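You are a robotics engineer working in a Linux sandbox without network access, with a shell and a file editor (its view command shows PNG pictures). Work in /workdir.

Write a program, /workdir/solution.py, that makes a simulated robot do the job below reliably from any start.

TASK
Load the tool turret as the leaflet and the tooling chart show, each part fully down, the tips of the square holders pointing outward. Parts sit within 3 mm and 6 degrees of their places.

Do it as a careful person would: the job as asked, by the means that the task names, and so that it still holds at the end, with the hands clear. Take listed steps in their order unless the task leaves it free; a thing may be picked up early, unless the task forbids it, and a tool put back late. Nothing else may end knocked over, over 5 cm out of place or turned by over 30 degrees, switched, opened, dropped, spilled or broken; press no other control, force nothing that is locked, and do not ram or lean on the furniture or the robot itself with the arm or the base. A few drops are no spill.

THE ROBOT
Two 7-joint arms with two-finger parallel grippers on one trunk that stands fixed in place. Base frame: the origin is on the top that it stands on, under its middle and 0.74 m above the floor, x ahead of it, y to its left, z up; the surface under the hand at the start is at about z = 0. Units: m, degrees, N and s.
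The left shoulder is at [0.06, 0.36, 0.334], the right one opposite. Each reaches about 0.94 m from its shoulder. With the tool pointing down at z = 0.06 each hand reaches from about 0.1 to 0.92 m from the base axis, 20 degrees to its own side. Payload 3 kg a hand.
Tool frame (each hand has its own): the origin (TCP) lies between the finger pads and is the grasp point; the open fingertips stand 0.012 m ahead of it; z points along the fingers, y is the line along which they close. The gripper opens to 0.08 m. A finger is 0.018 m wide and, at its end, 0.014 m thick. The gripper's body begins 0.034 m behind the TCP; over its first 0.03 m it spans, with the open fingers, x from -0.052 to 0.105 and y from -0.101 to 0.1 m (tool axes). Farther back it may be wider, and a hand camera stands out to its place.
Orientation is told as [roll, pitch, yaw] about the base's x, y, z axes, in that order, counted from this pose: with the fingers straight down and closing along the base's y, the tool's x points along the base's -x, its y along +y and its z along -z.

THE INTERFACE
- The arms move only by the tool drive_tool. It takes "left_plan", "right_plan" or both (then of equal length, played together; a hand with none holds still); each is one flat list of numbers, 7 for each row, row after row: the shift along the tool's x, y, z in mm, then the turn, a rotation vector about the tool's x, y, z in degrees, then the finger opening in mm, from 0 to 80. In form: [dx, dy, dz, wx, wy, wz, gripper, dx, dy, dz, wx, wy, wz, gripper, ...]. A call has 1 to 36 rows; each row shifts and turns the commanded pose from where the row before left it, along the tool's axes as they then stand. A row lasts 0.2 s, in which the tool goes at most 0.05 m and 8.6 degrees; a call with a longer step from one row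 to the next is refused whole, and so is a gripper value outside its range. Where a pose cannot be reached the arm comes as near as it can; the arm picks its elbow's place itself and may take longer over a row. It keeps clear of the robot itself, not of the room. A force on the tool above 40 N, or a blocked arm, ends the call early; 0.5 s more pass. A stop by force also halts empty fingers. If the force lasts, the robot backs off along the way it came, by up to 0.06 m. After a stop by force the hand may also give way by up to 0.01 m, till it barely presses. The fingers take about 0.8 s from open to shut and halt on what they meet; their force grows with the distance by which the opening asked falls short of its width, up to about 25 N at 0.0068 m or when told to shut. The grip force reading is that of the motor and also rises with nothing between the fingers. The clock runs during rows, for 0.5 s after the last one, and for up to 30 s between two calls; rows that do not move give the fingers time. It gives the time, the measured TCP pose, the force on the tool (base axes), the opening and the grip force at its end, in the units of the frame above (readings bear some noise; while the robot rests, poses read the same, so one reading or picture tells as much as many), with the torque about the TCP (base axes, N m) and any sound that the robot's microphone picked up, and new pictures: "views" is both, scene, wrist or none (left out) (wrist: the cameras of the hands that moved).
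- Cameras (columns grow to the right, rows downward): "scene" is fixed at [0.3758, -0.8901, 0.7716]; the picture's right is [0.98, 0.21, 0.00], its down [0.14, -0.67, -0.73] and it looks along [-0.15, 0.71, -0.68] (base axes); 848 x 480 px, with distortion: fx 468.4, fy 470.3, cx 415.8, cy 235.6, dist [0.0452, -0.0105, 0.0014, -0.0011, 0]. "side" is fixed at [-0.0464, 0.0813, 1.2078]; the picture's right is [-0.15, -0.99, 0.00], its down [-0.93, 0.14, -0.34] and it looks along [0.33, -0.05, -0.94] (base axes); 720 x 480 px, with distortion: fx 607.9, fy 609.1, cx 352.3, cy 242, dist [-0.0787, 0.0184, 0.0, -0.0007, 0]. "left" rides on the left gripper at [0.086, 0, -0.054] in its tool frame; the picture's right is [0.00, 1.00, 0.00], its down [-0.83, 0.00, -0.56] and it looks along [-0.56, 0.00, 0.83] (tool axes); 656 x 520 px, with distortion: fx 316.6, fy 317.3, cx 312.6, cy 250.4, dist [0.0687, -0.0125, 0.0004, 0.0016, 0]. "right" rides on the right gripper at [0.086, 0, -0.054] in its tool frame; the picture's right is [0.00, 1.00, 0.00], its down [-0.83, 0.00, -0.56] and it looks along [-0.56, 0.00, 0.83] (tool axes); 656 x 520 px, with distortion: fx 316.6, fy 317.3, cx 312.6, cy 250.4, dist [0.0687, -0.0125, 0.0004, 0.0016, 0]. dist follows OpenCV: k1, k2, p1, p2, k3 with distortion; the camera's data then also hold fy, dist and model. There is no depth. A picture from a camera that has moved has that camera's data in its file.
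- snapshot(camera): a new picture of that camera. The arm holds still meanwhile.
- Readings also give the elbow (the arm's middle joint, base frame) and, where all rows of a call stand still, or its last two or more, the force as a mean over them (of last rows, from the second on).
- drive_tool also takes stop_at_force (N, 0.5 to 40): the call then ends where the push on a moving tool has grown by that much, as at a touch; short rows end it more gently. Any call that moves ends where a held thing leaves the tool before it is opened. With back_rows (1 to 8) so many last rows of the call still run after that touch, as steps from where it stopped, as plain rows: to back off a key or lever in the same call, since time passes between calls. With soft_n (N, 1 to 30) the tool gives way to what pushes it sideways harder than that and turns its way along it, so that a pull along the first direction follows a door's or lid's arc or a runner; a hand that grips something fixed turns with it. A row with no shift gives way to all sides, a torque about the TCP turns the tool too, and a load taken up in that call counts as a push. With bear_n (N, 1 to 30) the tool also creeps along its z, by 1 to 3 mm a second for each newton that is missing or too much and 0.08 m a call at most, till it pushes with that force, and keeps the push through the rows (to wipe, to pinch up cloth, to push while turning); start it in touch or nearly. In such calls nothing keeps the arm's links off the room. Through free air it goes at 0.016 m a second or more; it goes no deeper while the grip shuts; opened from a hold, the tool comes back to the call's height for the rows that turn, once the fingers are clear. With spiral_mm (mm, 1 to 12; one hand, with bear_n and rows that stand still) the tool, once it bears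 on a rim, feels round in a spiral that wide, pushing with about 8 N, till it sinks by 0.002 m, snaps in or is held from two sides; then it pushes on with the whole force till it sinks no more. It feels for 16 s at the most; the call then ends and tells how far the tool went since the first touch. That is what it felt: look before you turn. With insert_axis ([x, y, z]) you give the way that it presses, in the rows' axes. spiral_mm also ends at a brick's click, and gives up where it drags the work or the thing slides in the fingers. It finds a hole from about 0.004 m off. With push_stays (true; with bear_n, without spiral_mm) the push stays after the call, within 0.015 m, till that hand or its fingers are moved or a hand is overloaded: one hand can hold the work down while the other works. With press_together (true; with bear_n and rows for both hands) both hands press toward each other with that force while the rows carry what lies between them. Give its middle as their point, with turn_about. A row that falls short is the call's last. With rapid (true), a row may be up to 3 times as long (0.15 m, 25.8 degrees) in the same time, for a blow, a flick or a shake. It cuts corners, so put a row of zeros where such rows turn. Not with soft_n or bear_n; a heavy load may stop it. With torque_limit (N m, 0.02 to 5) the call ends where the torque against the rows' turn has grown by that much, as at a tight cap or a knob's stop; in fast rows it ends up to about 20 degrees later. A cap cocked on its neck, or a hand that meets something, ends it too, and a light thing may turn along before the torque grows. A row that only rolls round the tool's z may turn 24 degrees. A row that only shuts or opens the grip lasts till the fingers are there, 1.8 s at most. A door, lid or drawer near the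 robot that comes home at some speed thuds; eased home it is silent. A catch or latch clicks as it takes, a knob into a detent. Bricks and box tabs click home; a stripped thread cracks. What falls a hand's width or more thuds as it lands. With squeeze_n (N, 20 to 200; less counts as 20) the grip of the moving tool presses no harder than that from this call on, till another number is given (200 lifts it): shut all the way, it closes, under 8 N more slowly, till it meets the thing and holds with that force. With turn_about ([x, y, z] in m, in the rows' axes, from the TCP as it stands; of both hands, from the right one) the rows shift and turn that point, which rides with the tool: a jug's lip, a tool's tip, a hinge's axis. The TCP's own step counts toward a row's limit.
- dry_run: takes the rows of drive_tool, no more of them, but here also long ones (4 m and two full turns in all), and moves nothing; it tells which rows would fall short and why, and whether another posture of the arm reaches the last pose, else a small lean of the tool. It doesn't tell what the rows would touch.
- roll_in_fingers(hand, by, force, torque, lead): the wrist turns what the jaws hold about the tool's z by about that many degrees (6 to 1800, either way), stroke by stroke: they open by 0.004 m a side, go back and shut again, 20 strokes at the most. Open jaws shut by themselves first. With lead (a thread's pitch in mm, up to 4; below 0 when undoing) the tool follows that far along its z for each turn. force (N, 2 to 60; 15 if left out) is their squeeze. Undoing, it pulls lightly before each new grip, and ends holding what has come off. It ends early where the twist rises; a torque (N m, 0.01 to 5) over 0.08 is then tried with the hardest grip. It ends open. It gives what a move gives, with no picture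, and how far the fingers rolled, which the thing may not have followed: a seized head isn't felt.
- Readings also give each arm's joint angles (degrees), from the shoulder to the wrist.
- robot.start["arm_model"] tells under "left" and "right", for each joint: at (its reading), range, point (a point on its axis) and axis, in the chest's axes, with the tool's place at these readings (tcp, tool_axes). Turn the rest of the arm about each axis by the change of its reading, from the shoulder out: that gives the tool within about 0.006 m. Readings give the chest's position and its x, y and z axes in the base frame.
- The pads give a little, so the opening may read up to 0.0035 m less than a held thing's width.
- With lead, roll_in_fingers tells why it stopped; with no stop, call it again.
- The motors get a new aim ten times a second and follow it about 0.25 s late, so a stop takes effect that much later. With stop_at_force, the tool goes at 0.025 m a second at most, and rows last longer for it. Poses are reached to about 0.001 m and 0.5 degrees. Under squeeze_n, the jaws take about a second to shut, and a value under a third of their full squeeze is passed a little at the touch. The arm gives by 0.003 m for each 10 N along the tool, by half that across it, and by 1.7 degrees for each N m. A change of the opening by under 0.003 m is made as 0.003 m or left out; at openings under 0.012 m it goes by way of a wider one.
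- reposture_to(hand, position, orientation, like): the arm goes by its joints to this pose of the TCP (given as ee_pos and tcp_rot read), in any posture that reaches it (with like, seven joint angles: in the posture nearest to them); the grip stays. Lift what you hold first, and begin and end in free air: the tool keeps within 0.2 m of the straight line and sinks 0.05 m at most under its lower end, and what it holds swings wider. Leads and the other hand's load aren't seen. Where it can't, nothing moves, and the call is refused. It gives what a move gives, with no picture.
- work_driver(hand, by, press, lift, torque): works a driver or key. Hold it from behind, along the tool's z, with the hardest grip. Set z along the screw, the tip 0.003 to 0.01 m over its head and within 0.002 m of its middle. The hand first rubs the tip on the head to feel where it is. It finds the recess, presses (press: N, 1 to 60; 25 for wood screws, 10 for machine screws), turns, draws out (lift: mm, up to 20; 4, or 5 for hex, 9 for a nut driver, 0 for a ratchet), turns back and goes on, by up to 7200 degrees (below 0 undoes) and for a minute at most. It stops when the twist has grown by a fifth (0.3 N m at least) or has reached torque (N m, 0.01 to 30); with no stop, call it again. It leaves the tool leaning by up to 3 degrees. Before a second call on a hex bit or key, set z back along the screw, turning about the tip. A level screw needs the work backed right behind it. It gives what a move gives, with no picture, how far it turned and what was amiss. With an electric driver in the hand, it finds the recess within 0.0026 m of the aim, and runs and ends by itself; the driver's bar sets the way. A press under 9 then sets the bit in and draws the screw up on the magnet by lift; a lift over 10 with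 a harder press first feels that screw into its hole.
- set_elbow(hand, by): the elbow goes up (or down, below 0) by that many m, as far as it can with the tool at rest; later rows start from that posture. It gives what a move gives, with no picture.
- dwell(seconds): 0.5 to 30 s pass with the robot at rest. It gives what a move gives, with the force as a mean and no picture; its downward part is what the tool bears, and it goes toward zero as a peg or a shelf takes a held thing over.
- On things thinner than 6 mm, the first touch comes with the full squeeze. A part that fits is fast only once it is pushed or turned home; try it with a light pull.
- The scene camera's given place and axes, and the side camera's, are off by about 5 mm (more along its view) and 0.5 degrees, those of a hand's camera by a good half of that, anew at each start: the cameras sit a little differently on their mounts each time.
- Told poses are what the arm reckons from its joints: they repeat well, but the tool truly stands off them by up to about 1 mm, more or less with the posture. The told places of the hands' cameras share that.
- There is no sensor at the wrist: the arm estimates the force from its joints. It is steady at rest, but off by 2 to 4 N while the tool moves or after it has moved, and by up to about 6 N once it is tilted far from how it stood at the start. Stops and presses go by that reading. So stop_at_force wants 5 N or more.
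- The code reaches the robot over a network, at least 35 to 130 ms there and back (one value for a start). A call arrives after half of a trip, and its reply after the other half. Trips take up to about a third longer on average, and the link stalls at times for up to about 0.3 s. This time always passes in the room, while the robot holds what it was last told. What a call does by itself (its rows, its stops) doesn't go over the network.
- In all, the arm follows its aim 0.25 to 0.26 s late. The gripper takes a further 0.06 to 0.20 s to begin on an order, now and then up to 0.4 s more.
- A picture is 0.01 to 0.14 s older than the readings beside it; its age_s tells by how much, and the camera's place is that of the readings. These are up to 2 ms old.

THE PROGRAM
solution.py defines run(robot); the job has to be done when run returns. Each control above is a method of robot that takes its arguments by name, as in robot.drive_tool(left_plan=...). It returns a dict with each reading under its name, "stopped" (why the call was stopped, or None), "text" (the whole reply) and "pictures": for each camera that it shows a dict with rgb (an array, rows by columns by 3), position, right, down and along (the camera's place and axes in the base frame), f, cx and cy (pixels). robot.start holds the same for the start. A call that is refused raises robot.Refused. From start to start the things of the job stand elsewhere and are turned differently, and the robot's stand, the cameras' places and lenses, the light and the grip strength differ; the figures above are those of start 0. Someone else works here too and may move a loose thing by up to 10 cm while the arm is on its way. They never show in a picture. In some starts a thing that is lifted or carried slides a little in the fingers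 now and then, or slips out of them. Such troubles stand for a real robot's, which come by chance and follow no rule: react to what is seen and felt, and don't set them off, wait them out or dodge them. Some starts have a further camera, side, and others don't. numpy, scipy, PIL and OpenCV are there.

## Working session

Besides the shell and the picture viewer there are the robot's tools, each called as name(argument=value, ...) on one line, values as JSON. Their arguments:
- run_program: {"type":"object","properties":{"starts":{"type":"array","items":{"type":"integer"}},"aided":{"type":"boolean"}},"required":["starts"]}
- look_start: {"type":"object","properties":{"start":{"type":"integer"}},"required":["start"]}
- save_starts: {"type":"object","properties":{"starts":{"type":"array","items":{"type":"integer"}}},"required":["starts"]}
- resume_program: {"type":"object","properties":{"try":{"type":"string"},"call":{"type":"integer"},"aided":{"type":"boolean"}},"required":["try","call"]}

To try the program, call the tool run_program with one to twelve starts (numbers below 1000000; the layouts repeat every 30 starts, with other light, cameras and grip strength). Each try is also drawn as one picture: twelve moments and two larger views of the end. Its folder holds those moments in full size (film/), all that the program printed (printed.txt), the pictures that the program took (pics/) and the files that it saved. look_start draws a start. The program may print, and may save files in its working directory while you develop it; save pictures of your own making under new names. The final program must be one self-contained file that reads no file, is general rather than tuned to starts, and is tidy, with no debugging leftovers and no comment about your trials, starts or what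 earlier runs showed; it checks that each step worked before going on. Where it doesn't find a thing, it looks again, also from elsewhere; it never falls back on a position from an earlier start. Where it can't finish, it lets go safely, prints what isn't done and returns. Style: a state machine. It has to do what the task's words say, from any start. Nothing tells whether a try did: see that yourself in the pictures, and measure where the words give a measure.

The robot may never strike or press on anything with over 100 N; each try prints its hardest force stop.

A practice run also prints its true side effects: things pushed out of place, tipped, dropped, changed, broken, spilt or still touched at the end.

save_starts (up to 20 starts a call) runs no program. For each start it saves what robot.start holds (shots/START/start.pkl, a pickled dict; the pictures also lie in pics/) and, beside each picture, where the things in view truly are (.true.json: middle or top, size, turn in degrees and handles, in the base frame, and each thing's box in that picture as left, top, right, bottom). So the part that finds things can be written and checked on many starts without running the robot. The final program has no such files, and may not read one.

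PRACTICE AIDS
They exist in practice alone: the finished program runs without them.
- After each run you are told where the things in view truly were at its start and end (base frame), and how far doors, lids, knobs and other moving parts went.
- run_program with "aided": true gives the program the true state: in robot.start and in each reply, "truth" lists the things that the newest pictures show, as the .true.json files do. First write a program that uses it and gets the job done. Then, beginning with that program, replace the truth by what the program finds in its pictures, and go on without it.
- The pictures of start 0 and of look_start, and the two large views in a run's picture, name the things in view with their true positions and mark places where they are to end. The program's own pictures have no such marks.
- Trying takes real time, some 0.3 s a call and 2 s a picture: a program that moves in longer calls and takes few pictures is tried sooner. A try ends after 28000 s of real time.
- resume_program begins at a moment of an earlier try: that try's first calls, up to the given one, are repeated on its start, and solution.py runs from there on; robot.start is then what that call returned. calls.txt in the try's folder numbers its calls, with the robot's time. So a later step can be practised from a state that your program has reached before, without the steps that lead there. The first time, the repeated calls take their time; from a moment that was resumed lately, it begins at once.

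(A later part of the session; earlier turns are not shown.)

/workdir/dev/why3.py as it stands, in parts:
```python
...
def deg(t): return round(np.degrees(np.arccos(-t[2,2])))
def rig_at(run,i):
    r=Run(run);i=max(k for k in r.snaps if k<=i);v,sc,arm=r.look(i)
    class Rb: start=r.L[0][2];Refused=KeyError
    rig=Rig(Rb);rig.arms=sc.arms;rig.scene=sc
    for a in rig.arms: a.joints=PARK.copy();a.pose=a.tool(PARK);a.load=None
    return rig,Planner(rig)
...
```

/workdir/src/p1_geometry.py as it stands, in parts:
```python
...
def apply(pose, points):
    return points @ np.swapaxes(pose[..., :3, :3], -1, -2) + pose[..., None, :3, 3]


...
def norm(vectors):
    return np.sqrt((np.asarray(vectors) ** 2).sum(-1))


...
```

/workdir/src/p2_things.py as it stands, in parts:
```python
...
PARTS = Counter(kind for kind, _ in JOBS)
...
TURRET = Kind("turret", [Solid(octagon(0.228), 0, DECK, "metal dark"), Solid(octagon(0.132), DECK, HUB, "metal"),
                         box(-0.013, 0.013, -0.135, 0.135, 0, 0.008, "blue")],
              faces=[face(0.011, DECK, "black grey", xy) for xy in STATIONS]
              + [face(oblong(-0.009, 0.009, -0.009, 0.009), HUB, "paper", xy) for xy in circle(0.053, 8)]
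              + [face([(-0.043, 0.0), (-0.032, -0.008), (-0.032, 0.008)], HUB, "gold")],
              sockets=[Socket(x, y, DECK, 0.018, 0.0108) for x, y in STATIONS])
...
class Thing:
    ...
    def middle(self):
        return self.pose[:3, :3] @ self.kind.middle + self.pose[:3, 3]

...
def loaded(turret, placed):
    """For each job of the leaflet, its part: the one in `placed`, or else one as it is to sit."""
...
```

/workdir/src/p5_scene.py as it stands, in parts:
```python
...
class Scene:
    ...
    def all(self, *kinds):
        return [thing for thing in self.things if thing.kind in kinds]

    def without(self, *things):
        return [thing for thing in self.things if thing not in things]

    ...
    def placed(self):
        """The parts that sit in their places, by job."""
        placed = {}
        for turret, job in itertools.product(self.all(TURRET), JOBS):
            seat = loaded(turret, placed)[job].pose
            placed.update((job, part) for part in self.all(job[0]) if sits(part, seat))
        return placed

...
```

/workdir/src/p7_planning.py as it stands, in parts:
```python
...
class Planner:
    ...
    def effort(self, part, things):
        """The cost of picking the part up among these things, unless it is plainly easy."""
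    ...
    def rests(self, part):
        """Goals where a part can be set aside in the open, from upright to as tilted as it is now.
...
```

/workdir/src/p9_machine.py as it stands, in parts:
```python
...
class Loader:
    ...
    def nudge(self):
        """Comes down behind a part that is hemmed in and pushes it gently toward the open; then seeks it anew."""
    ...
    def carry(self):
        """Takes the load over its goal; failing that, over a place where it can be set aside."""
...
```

```bash
cd /workdir; export OMP_NUM_THREADS=1 OPENBLAS_NUM_THREADS=1; cat > dev/why4.py <<'EOF'
"""plans for a part in the scene of a run at a snapshot: why4.py RUN call x y"""
from why3 import *
def topview(sc,c,half=0.55,px=700,mark=None):
    im=np.full((px,px,3),235,np.uint8)
    def uv(P): return np.c_[px/2-(P[:,1]-c[1])/half*px/2,px/2-(P[:,0]-c[0])/half*px/2].astype(np.int32)
    items=[(apply(t.pose,s.vertices),t,s in t.kind.guards) for t in sc.things+[sc.bench] for s in t.kind.solids+t.kind.guards]
    for P,t,g in sorted(items,key=lambda i:i[0][:,2].max()):
        h=cv2.convexHull(uv(P));z=P[:,2].max()
        if t.kind.name not in('prop','bench') and not g and z<0.5: cv2.fillConvexPoly(im,h,(0,0,255) if t is mark else (0,150,0) if t.kind in PARTS else (int(max(220-z*1500,60)),)*3)
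        cv2.polylines(im,[h],True,(0,0,0))
    return im
if __name__=='__main__':
    rig,pl=rig_at(sys.argv[1],int(sys.argv[2]));xy=np.array(sys.argv[3:5],float);sc=rig.scene
    part=min(sc.all(*PARTS),key=lambda p:norm(p.middle[:2]-xy));print(part.kind.name,part.pose)
    cv2.imwrite('/workdir/view/a.png',topview(sc,(0.35,xy[1]*0.6),mark=part))
    def show(p): return p and (round(p.cost,1),round(p.pick.cost,1),p.arm.name,p.width,deg(p.pick.tool*0.99999),np.reshape(p.goal,(-1,4,4))[0,:3,3] if p.width else p.goal)
    print('effort',pl.effort(part,sc.without(part)))
    seats=loaded(sc.all(TURRET)[0],sc.placed())
    for job,seat in seats.items():
        if job[0] is part.kind and job not in sc.placed(): print(job[1],show(pl.carry(part,[seat.pose])))
    for k,goals in itertools.groupby(pl.rests(part),lambda goal:round(goal[0,2,2],1)):
        goals=list(goals);print(k,len(goals),show(pl.carry(part,goals)),[g[0,:2,3] for g in goals][:8])
    print('nudge',show(pl.nudge(part)))
EOF
python dev/why4.py 018_start104 393 0.309 0.574
```

```text
square holder [[-1.   -0.    0.    0.32]
 [-0.   -0.   -1.    0.61]
 [ 0.   -1.   -0.    0.02]
 [ 0.    0.    0.    1.  ]]
effort 1.4286415970572233
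6 None
1.0 17 (np.float64(18.1), np.float64(12.3), 'left', 0.04, 15, array([0.21, 0.44, 0.  ])) [array([0.28, 0.54]), array([0.48, 0.56]), array([0.54, 0.4 ]), array([0.16, 0.14]), array([0.38, 0.32]), array([0.21, 0.24]), array([0.21, 0.31]), array([0.28, 0.24])]
0.0 15 (np.float64(2.3), np.float64(1.1), 'left', 0.02, 30, array([0.23, 0.54, 0.02])) [array([0.23, 0.54]), array([0.43, 0.56]), array([0.49, 0.4 ]), array([0.11, 0.14]), array([0.33, 0.32]), array([0.23, 0.54]), array([0.43, 0.56]), array([0.49, 0.4 ])]
nudge (np.float64(15.2), np.float64(1.7), 'left', 0, 0, array([-0.01, -0.02,  0.  ]))
```

View /workdir/view/a.png

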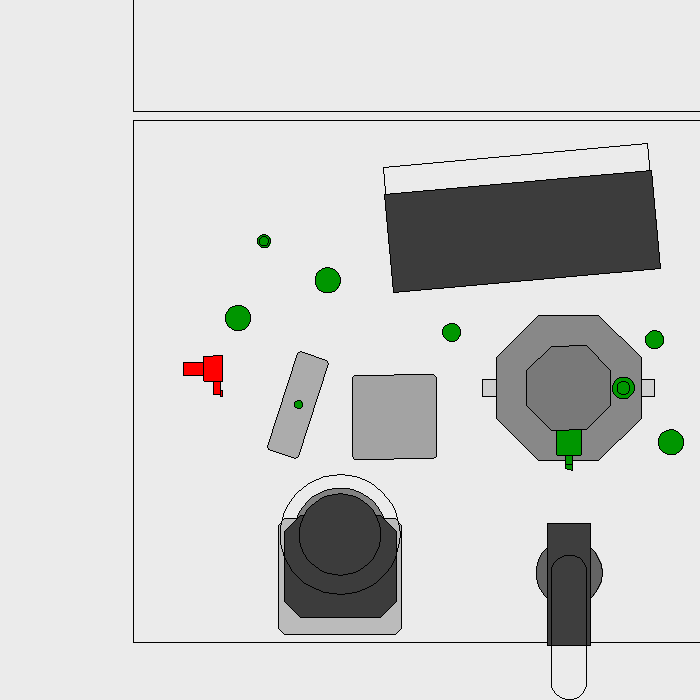

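```bash
cd /workdir; wc -l src/*.py; cat src/p0_head.py src/p1_geometry.py src/p2_things.py
```

```text
    19 src/p0_head.py
   160 src/p1_geometry.py
   201 src/p2_things.py
   149 src/p3_arm.py
   277 src/p4_vision.py
   362 src/p5_scene.py
   187 src/p6_motion.py
   320 src/p7_planning.py
    53 src/p8_looking.py
   294 src/p9_machine.py
  2022 total
"""Load the tool turret as the leaflet and the tooling chart show.

The hand cameras survey the bench and are calibrated on the turret. A state machine then takes
the leaflet's steps in order: it plans a carry, looks closely, grips, measures the part in the
fingers, sets it down, and checks the result. Lengths are in metres, angles in radians.
"""
import contextlib
import enum
import functools
import itertools
from collections import Counter, defaultdict, namedtuple

import cv2
import numpy as np
from scipy import ndimage
from scipy.optimize import linear_sum_assignment
from scipy.sparse.csgraph import dijkstra
from scipy.spatial.transform import Rotation


# ---------------------------------------------------------------------------------- geometry

X, Y, Z = np.eye(3)
rad = np.radians
SPHERE = np.array([way / np.linalg.norm(way) for way in itertools.product((-1, 0, 1), repeat=3) if any(way)])


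def turn(axis, angle):
    """Rotation matrices about the x (0), y (1) or z (2) axis; angle may be an array."""
    angle = np.asarray(angle, float)
    i, j = (axis + 1) % 3, (axis + 2) % 3
    out = np.zeros(angle.shape + (3, 3))
    out[..., axis, axis] = 1
    out[..., i, i] = out[..., j, j] = np.cos(angle)
    out[..., j, i] = np.sin(angle)
    out[..., i, j] = -out[..., j, i]
    return out


def frame(place=(0, 0, 0), axes=np.eye(3)):
    """Homogeneous poses from places and rotation matrices, which broadcast."""
    place, axes = np.asarray(place, float), np.asarray(axes, float)
    out = np.zeros(np.broadcast_shapes(place.shape[:-1], axes.shape[:-2]) + (4, 4))
    out[..., :3, :3], out[..., :3, 3], out[..., 3, 3] = axes, place, 1
    return out


def spun(angle):
    return frame(axes=turn(2, angle))


def inverse(pose):
    axes = np.swapaxes(pose[..., :3, :3], -1, -2)
    return frame(-(axes @ pose[..., :3, 3:])[..., 0], axes)


def apply(pose, points):
    return points @ np.swapaxes(pose[..., :3, :3], -1, -2) + pose[..., None, :3, 3]


def shifted(pose, by):
    return frame(by) @ pose


def twist(six):
    """The poses given by a shift and a rotation vector."""
    six = np.asarray(six, float)
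    axes = Rotation.from_rotvec(six[..., 3:].reshape(-1, 3)).as_matrix()
    return frame(six[..., :3], axes.reshape(six.shape[:-1] + (3, 3)))


def rotvec(axes):
    return Rotation.from_matrix(axes).as_rotvec()


def norm(vectors):
    return np.sqrt((np.asarray(vectors) ** 2).sum(-1))


def angle_between(a, b):
    return np.arccos(np.clip(np.dot(a, b) / norm(a) / norm(b), -1, 1))


def between(start, end, count):
    """count poses on the straight way from start (left out) to end."""
    share = np.arange(1, count + 1)[:, None] / count
    swing = Rotation.from_rotvec(share * rotvec(start[:3, :3].T @ end[:3, :3])).as_matrix()
    return frame(start[:3, 3] + share * (end[:3, 3] - start[:3, 3]), start[:3, :3] @ swing)


def circle(radius, count=32, phase=0.0):
    angles = phase + np.arange(count) * 2 * np.pi / count
    return radius * np.c_[np.cos(angles), np.sin(angles)]


def oblong(x0, x1, y0, y1, cut=0.0):
    """Corners of a rectangle, anticlockwise, with the corners cut off by so much."""
    if not cut:
        return np.array([(x1, y0), (x1, y1), (x0, y1), (x0, y0)])
    return np.array([(x1, y0 + cut), (x1, y1 - cut), (x1 - cut, y1), (x0 + cut, y1),
                     (x0, y1 - cut), (x0, y0 + cut), (x0 + cut, y0), (x1 - cut, y0)])


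def at_height(corners, z):
    return np.c_[corners, np.full(len(corners), z)]


class Solid:
    """A cylinder (section: a radius) or a convex prism (section: corners) in its own frame."""

    def __init__(self, section, low, high, colour="any", bevels=(0.0, 0.0), pose=np.eye(4), taper=1):
        self.round = np.isscalar(section)
        self.corners = circle(section, 48) if self.round else np.asarray(section, float)
        self.radius = norm(self.corners).max()
        self.low, self.high, self.colour = low, high, colour
        self.pose, self.inward = pose, inverse(pose)
        sides = np.roll(self.corners, -1, 0) - self.corners
        self.normals = np.c_[sides[:, 1], -sides[:, 0]] / norm(sides)[:, None]
        self.offsets = (self.normals * self.corners).sum(1)
        rings = []
        for z, bevel, way in zip((low, high), bevels, (1, -taper)):
            rings.append(at_height(self.corners, z + way * bevel))
            if bevel:
                rings.append(at_height(self.corners * (1 - bevel / self.offsets.min()), z))
        self.vertices = apply(pose, np.vstack(rings))
        self.middle = (self.vertices.min(0) + self.vertices.max(0)) / 2

    def surface(self, spacing):
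        """Points all over the surface."""
        def steps(a, b):
            return np.linspace(a, b, int(np.ceil(norm(np.atleast_1d(b - a)) / spacing)) + 1)
        if self.round:
            rim = circle(self.radius, max(8, int(2 * np.pi * self.radius / spacing)))
        else:
            rim = np.vstack([steps(a, b)[:-1] for a, b in zip(self.corners, np.roll(self.corners, -1, 0))])
        grid = np.array(list(itertools.product(*map(steps, rim.min(0), rim.max(0)))))
        grid = grid[self.sideways(grid) < -spacing / 3]
        layers = [at_height(rim, z) for z in steps(self.low, self.high)]
        return apply(self.pose, np.vstack(layers + [at_height(grid, self.low), at_height(grid, self.high)]))

    def sideways(self, points):
        if self.round:
            return np.hypot(points[..., 0], points[..., 1]) - self.radius
        return functools.reduce(np.maximum, (points[..., 0] * nx + points[..., 1] * ny - offset
                                             for (nx, ny), offset in zip(self.normals, self.offsets)))

    def distance(self, points):
        points = apply(self.inward, points)
        side = self.sideways(points)
        end = np.maximum(self.low - points[..., 2], points[..., 2] - self.high)
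        return np.where((side > 0) & (end > 0), np.hypot(side, end), np.maximum(side, end))

    def entry(self, cameras, rays, grown=0.0):
        """The depth at which each ray (3, n) of cameras at these poses meets the solid, else inf."""
        cameras = (self.inward @ cameras).astype(np.float32)
        ox, oy, oz = np.moveaxis(cameras[..., :3, 3:], -2, 0)
        rx, ry, rz = np.moveaxis(cameras[..., :3, :3], -2, 0) @ rays + 1e-9
        ends = [(float(z) - oz) / rz for z in (self.low - grown, self.high + grown)]
        near, far = np.minimum(*ends), np.maximum(*ends)
        if self.round:
            a, b = rx * rx + ry * ry, ox * rx + oy * ry
            root = np.sqrt(np.maximum(b * b - a * (ox * ox + oy * oy - float(self.radius + grown) ** 2), 0))
            near, far = np.maximum(near, (-b - root) / a), np.minimum(far, (root - b) / a)
        else:
            for (nx, ny), offset in zip(self.normals.tolist(), self.offsets.tolist()):
                rate = rx * nx + ry * ny + 3e-13
                reach = (offset + grown - ox * nx - oy * ny) / rate
                near = np.maximum(near, reach * (rate < 0))
                far = np.minimum(far, np.where(rate > 0, reach, np.inf))
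        return np.where((near < far) & (near > 0) & (self.high - self.low > -2 * grown), near, np.inf)


def box(x0, x1, y0, y1, low, high, colour="any"):
    return Solid(oblong(x0, x1, y0, y1), low, high, colour)


def profile_xz(corners, half_width, colour="any"):
    """A prism whose section lies in the x-z plane."""
    return Solid(corners, -half_width, half_width, colour, pose=frame(axes=turn(0, np.pi / 2)))


# ---------------------------------------------------------------------- the things of the job

Socket = namedtuple("Socket", "x y top floor radius")
Hold = namedtuple("Hold", "width heights offsets ways", defaults=((0.0, 0.0045, 0.008), (np.eye(3),)))
CROSSWISE, ENDWISE = turn(2, np.pi / 2), turn(0, np.pi / 2)   # the fingers close along the part's x or z, not its y


class Kind:
    """The shape of a sort of thing. Its z axis points up when it stands, from its foot at 0.

    key is the solid that shows best, faces are flat shapes on the solids, lying gives tilt and spin
    of the other ways in which it can rest, and guards are zones that the robot will not enter.
    """

    def __init__(self, name, solids, key=0, faces=(), sockets=(), holds=(), lying=(), guards=()):
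        self.name, self.solids, self.faces, self.sockets, self.holds = name, solids, list(faces), sockets, holds
        self.symmetric = all(solid.round for solid in solids)
        self.rests = [turn(1, rad(tilt)) @ turn(2, rad(spin)) for tilt, spin in [(0, 0), *lying]]
        self.vertices = np.vstack([solid.vertices for solid in solids + self.faces])
        self.length = self.vertices[:, 2].max()
        self.middle = Z * self.length / 2
        self.size = norm(self.vertices - self.middle).max()
        self.shank, self.key, self.guards = solids[0], solids[key], list(guards)

    def surface(self):
        return np.vstack([solid.surface(0.008) for solid in self.solids])

    def resting(self, xy, axes, level=0.0):
        """Poses with the key solid over xy and the lowest point at that level."""
        place = -(axes @ self.key.middle)
        place[..., :2] += xy
        place[..., 2] = level - (axes[..., 2, :] @ self.vertices.T).min(-1)
        return frame(place, axes)


def face(section, z, colour, xy=(0, 0)):
    return Solid(section, z, z + 0.0002, colour, pose=frame((*xy, 0)))


def shank(length, colour="steel bench dark", radius=0.01):
    return Solid(radius, 0, length, colour, (0.001, 0))


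ROUND = Kind("round holder", [shank(0.032), Solid(0.0195, 0.032, 0.068, "black dark", (0.001, 0.001))], 1,
             faces=[face(0.0188, 0.0679, "black sheen"), face(0.0108, 0.068, "dark")],
             sockets=[Socket(0, 0, 0.068, 0.04, 0.0108)],
             holds=[Hold(0.039, (0.054, 0.06, 0.046, 0.038)), Hold(0.02, (0.012, 0.004)), Hold(0.068, (0.034,), ways=[ENDWISE])],
             lying=[(90, 0), (180, 0)])
SQUARE = Kind("square holder",
              [shank(0.032), Solid(oblong(-0.02, 0.02, -0.02, 0.02, 0.0015), 0.032, 0.062, "grey black dark", (0.001, 0.001)),
               box(0.02, 0.04, -0.006, 0.006, 0.047, 0.059, "black dark"),
               Solid([(0.034, -0.005), (0.04, -0.005), (0.044, 0.005), (0.034, 0.005)], 0.059, 0.062, "gold")], 1,
              faces=[face(oblong(-0.019, 0.019, -0.019, 0.019), 0.062, "grey")]
              + [face(0.004, 0.064, "black", (x, 0)) for x in (-0.009, 0.009)],
              holds=[Hold(0.04, (0.049, 0.055, 0.06), (0.0, 0.008)), Hold(0.04, (0.037, 0.047, 0.056), (0.016, 0.019, 0.022), [CROSSWISE]),
                     Hold(0.012, (0.053, 0.059), (0.032,)), Hold(0.02, (0.012,), (0.0,), [np.eye(3), CROSSWISE]),
                     Hold(0.064, (0.032,), (0.0,), [ENDWISE])],
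              lying=[(90, 90), (90, 180), (90, 270), (180, 0)])
STOPPER = Kind("red stopper", [Solid(0.01, 0, 0.02, "red", (0.0018, 0)), Solid(0.017, 0.02, 0.025, "red", (0.0006, 0.0006)),
                               Solid(0.01, 0.025, 0.044, "red", (0, 0.0018))], 1,
               holds=[Hold(0.02, (0.037, 0.04, 0.043)), Hold(0.02, (0.008, 0.005, 0.002)), Hold(0.044, (0.022,), ways=[ENDWISE])],
               lying=[(70, 0), (90, 0), (180, 0)])
SLEEVE = Kind("sleeve", [shank(0.026, "gold"), Solid(0.014, 0.026, 0.038, "gold", (0.0005, 0.001))], 1,
              faces=[face(0.0068, 0.038, "brown")], sockets=[Socket(0, 0, 0.038, -0.002, 0.0068)],
              holds=[Hold(0.028, (0.0375, 0.041, 0.033)), Hold(0.02, (0.008, 0.002)), Hold(0.038, (0.019,), ways=[ENDWISE])],
              lying=[(81, 0), (180, 0)])
STOP = Kind("stock stop", [shank(0.046), Solid(0.016, 0.046, 0.068, "blue", (0.0005, 0.003))], 1,
            holds=[Hold(0.032, (0.056, 0.062, 0.05)), Hold(0.02, (0.028, 0.014, 0.004)), Hold(0.068, (0.034,), ways=[ENDWISE])],
            lying=[(83, 0), (180, 0)])
DRILL = Kind("twist drill", [Solid(0.006, 0, 0.116, "black", (0.001, 0.003))],
             holds=[Hold(0.012, (0.091, 0.1, 0.075, 0.055, 0.108, 0.032, 0.01))], lying=[(90, 0)])
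REAMER = Kind("reamer", [shank(0.06, "steel cream", 0.006), Solid(0.0065, 0.06, 0.09, "steel black")],
              holds=[Hold(0.013, (0.066, 0.076, 0.085)), Hold(0.012, (0.045, 0.025, 0.007))], lying=[(90, 0)])
BORING_BAR = Kind("boring bar", [Solid(0.01, 0, 0.052, "steel cream", (0.001, 0.003), taper=3),
                                 Solid(0.007, 0.052, 0.08, "steel"), Solid(0.007, 0.08, 0.088, "gold"),
                                 Solid(0.007, 0.088, 0.092, "steel", (0, 0.0015))],
                  holds=[Hold(0.014, (0.068, 0.078, 0.086)), Hold(0.02, (0.038, 0.022, 0.007))], lying=[(90, 0)])

# A stopper looks the same either way up, but for its flange, which lies half a millimetre toward the knob.
PIN = Kind("stopper's pin", [Solid(0.01, 0, 0.044, "red", (0.0018, 0.0018))],
           faces=[face(*ring, "red") for ring in ((0.0082, -0.0002), (0.01, 0.0017), (0.01, 0.0421), (0.0082, 0.044))])
FLANGE = Kind("stopper's flange", [Solid(0.017, 0.0195, 0.0245, "red", (0.0006, 0.0006))])

# A square holder looks the same from four sides, but for its tip.
BLOCK, TIP = Kind("square holder's block", SQUARE.solids[:2]), Kind("square holder's tip", SQUARE.solids[2:])

# The leaflet's steps 2 to 5 with the chart's stations, numbered anticlockwise from the arrow.
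STEPS = [[(SQUARE, 1), (SQUARE, 6), (STOPPER, 3), (STOPPER, 8)],
         [(ROUND, 2), (ROUND, 4), (ROUND, 5), (ROUND, 7)],
         [(SLEEVE, 2), (SLEEVE, 5)],
         [(STOP, 7), (BORING_BAR, 4), (REAMER, 5), (DRILL, 2)]]
JOBS = [job for step in STEPS for job in step]
PARTS = Counter(kind for kind, _ in JOBS)

DECK, HUB = 0.056, 0.066
STATIONS = circle(0.086, 8, np.pi)


def octagon(across):
    return circle(across / 2 / np.cos(np.pi / 8), 8, np.pi / 8)


TURRET = Kind("turret", [Solid(octagon(0.228), 0, DECK, "metal dark"), Solid(octagon(0.132), DECK, HUB, "metal"),
                         box(-0.013, 0.013, -0.135, 0.135, 0, 0.008, "blue")],
              faces=[face(0.011, DECK, "black grey", xy) for xy in STATIONS]
              + [face(oblong(-0.009, 0.009, -0.009, 0.009), HUB, "paper", xy) for xy in circle(0.053, 8)]
              + [face([(-0.043, 0.0), (-0.032, -0.008), (-0.032, 0.008)], HUB, "gold")],
              sockets=[Socket(x, y, DECK, 0.018, 0.0108) for x, y in STATIONS])


def stand(name, length, width, height, holes):
    top = oblong(-length / 2, length / 2, -width / 2, width / 2, 0.004)
    return Kind(name, [Solid(top, 0, height, "cream brown")],
                faces=[face(top, height - 0.0001, "cream")] + [face(r, height, "brown black", (x, y)) for x, y, r in holes],
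                sockets=[Socket(x, y, height, 0.004, r) for x, y, r in holes])


def board(name, width):
    return Kind(name, [profile_xz([(-0.097, 0.002), (-0.093, 0), (0.058, 0.262), (0.054, 0.265)], width / 2, "paper metal")])


def prop(board):
    """What holds a board up from behind."""
    return Kind("prop", [profile_xz([(-0.09, 0), (0.1, 0), (0.062, 0.26)], board.key.high - 0.002)])


HOLDER_STAND = stand("holder stand", 0.132, 0.132, 0.038,
                     [(x, y, 0.011) for x in (-0.038, 0.038) for y in (-0.038, 0.038)])
TOOL_STAND = stand("tool stand", 0.162, 0.052, 0.032, [(-0.055, 0, 0.011), (0, 0, 0.007), (0.055, 0, 0.011)])
LEAFLET, CHART = BOARDS = board("leaflet", 0.42), board("tooling chart", 0.34)
FURNITURE = Counter({TURRET: 1, LEAFLET: 1, CHART: 1, HOLDER_STAND: 2, TOOL_STAND: 2})
MAST = Kind("camera mast", [Solid(0.052, 0, 0.08), box(-0.115, 0.078, -0.034, 0.034, 0.07, 0.105),
                            Solid(0.028, 0, 0.9, pose=frame((0, 0, 0.1), turn(1, rad(-11))))])
FOOT = Kind("arm's foot", [Solid(0.073, 0, 0.06, "metal"), Solid(0.064, 0.06, 0.15, "metal"),
                           Solid(oblong(-0.157, 0.025, -0.097, 0.097, 0.01), 0, 0.022, "metal"),
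                           Solid(oblong(-0.13, 0.03, -0.088, 0.088, 0.025), 0.022, 0.11, "metal")],
            guards=[Solid(0.094, 0, 0.17)])


class Thing:
    """A thing at a pose in the base frame."""

    def __init__(self, kind, pose=np.eye(4)):
        self.kind, self.pose = kind, pose

    @property
    def middle(self):
        return self.pose[:3, :3] @ self.kind.middle + self.pose[:3, 3]

    @property
    def axis(self):
        return self.pose[:3, 2]

    def distance(self, points, guarded=False):
        local = apply(inverse(self.pose), points)
        return np.min([solid.distance(local) for solid in self.kind.solids + self.kind.guards * guarded], 0)

    def seat(self, socket, kind):
        """The pose of a part of that kind when it is fully down in the socket."""
        wide = [solid.low for solid in kind.solids if solid.radius > socket.radius]
        depth = min([socket.top - socket.floor] + wide)
        return self.pose @ frame((socket.x, socket.y, socket.top - depth))


def loaded(turret, placed):
    """For each job of the leaflet, its part: the one in `placed`, or else one as it is to sit."""
    parts, hosts = {}, {}
    for kind, station in JOBS:
        if station in hosts:
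            pose = hosts[station].seat(hosts[station].kind.sockets[0], kind)
        else:
            socket = TURRET.sockets[station - 1]
            pose = turret.seat(socket, kind) @ spun(np.arctan2(socket.y, socket.x))
        parts[kind, station] = hosts[station] = placed.get((kind, station)) or Thing(kind, pose)
    return parts


def sits(part, pose):
    """Whether the part is at the pose, with a margin to what the task allows."""
    offset = inverse(pose) @ part.pose
    angle = angle_between(offset[:3, 2], Z) if part.kind.symmetric else norm(rotvec(offset[:3, :3]))
    return norm(apply(offset, part.kind.middle[None])[0] - part.kind.middle) < 0.0025 and angle < rad(4.5)


def fits(kind, socket):
    return 0 < socket.radius - kind.shank.radius < 0.002


def clearance(things, points, radii=0.0, enough=0.05):
    """The least gap, at most `enough`, from each set of balls (sets, balls, 3) to things and bench."""
    gaps = np.minimum((points[..., 2] - radii).min(-1), enough)
    low, high = points.min(-2), points.max(-2)
    for thing in things:
        corners = apply(thing.pose, np.vstack([solid.vertices for solid in thing.kind.solids + thing.kind.guards]))
        near = norm(np.maximum(np.maximum(low - corners.max(0), corners.min(0) - high), 0)) < enough + np.max(radii)
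        if near.any():
            gaps[near] = np.minimum(gaps[near], (thing.distance(points[near], True) - radii).min(-1))
    return gaps
```

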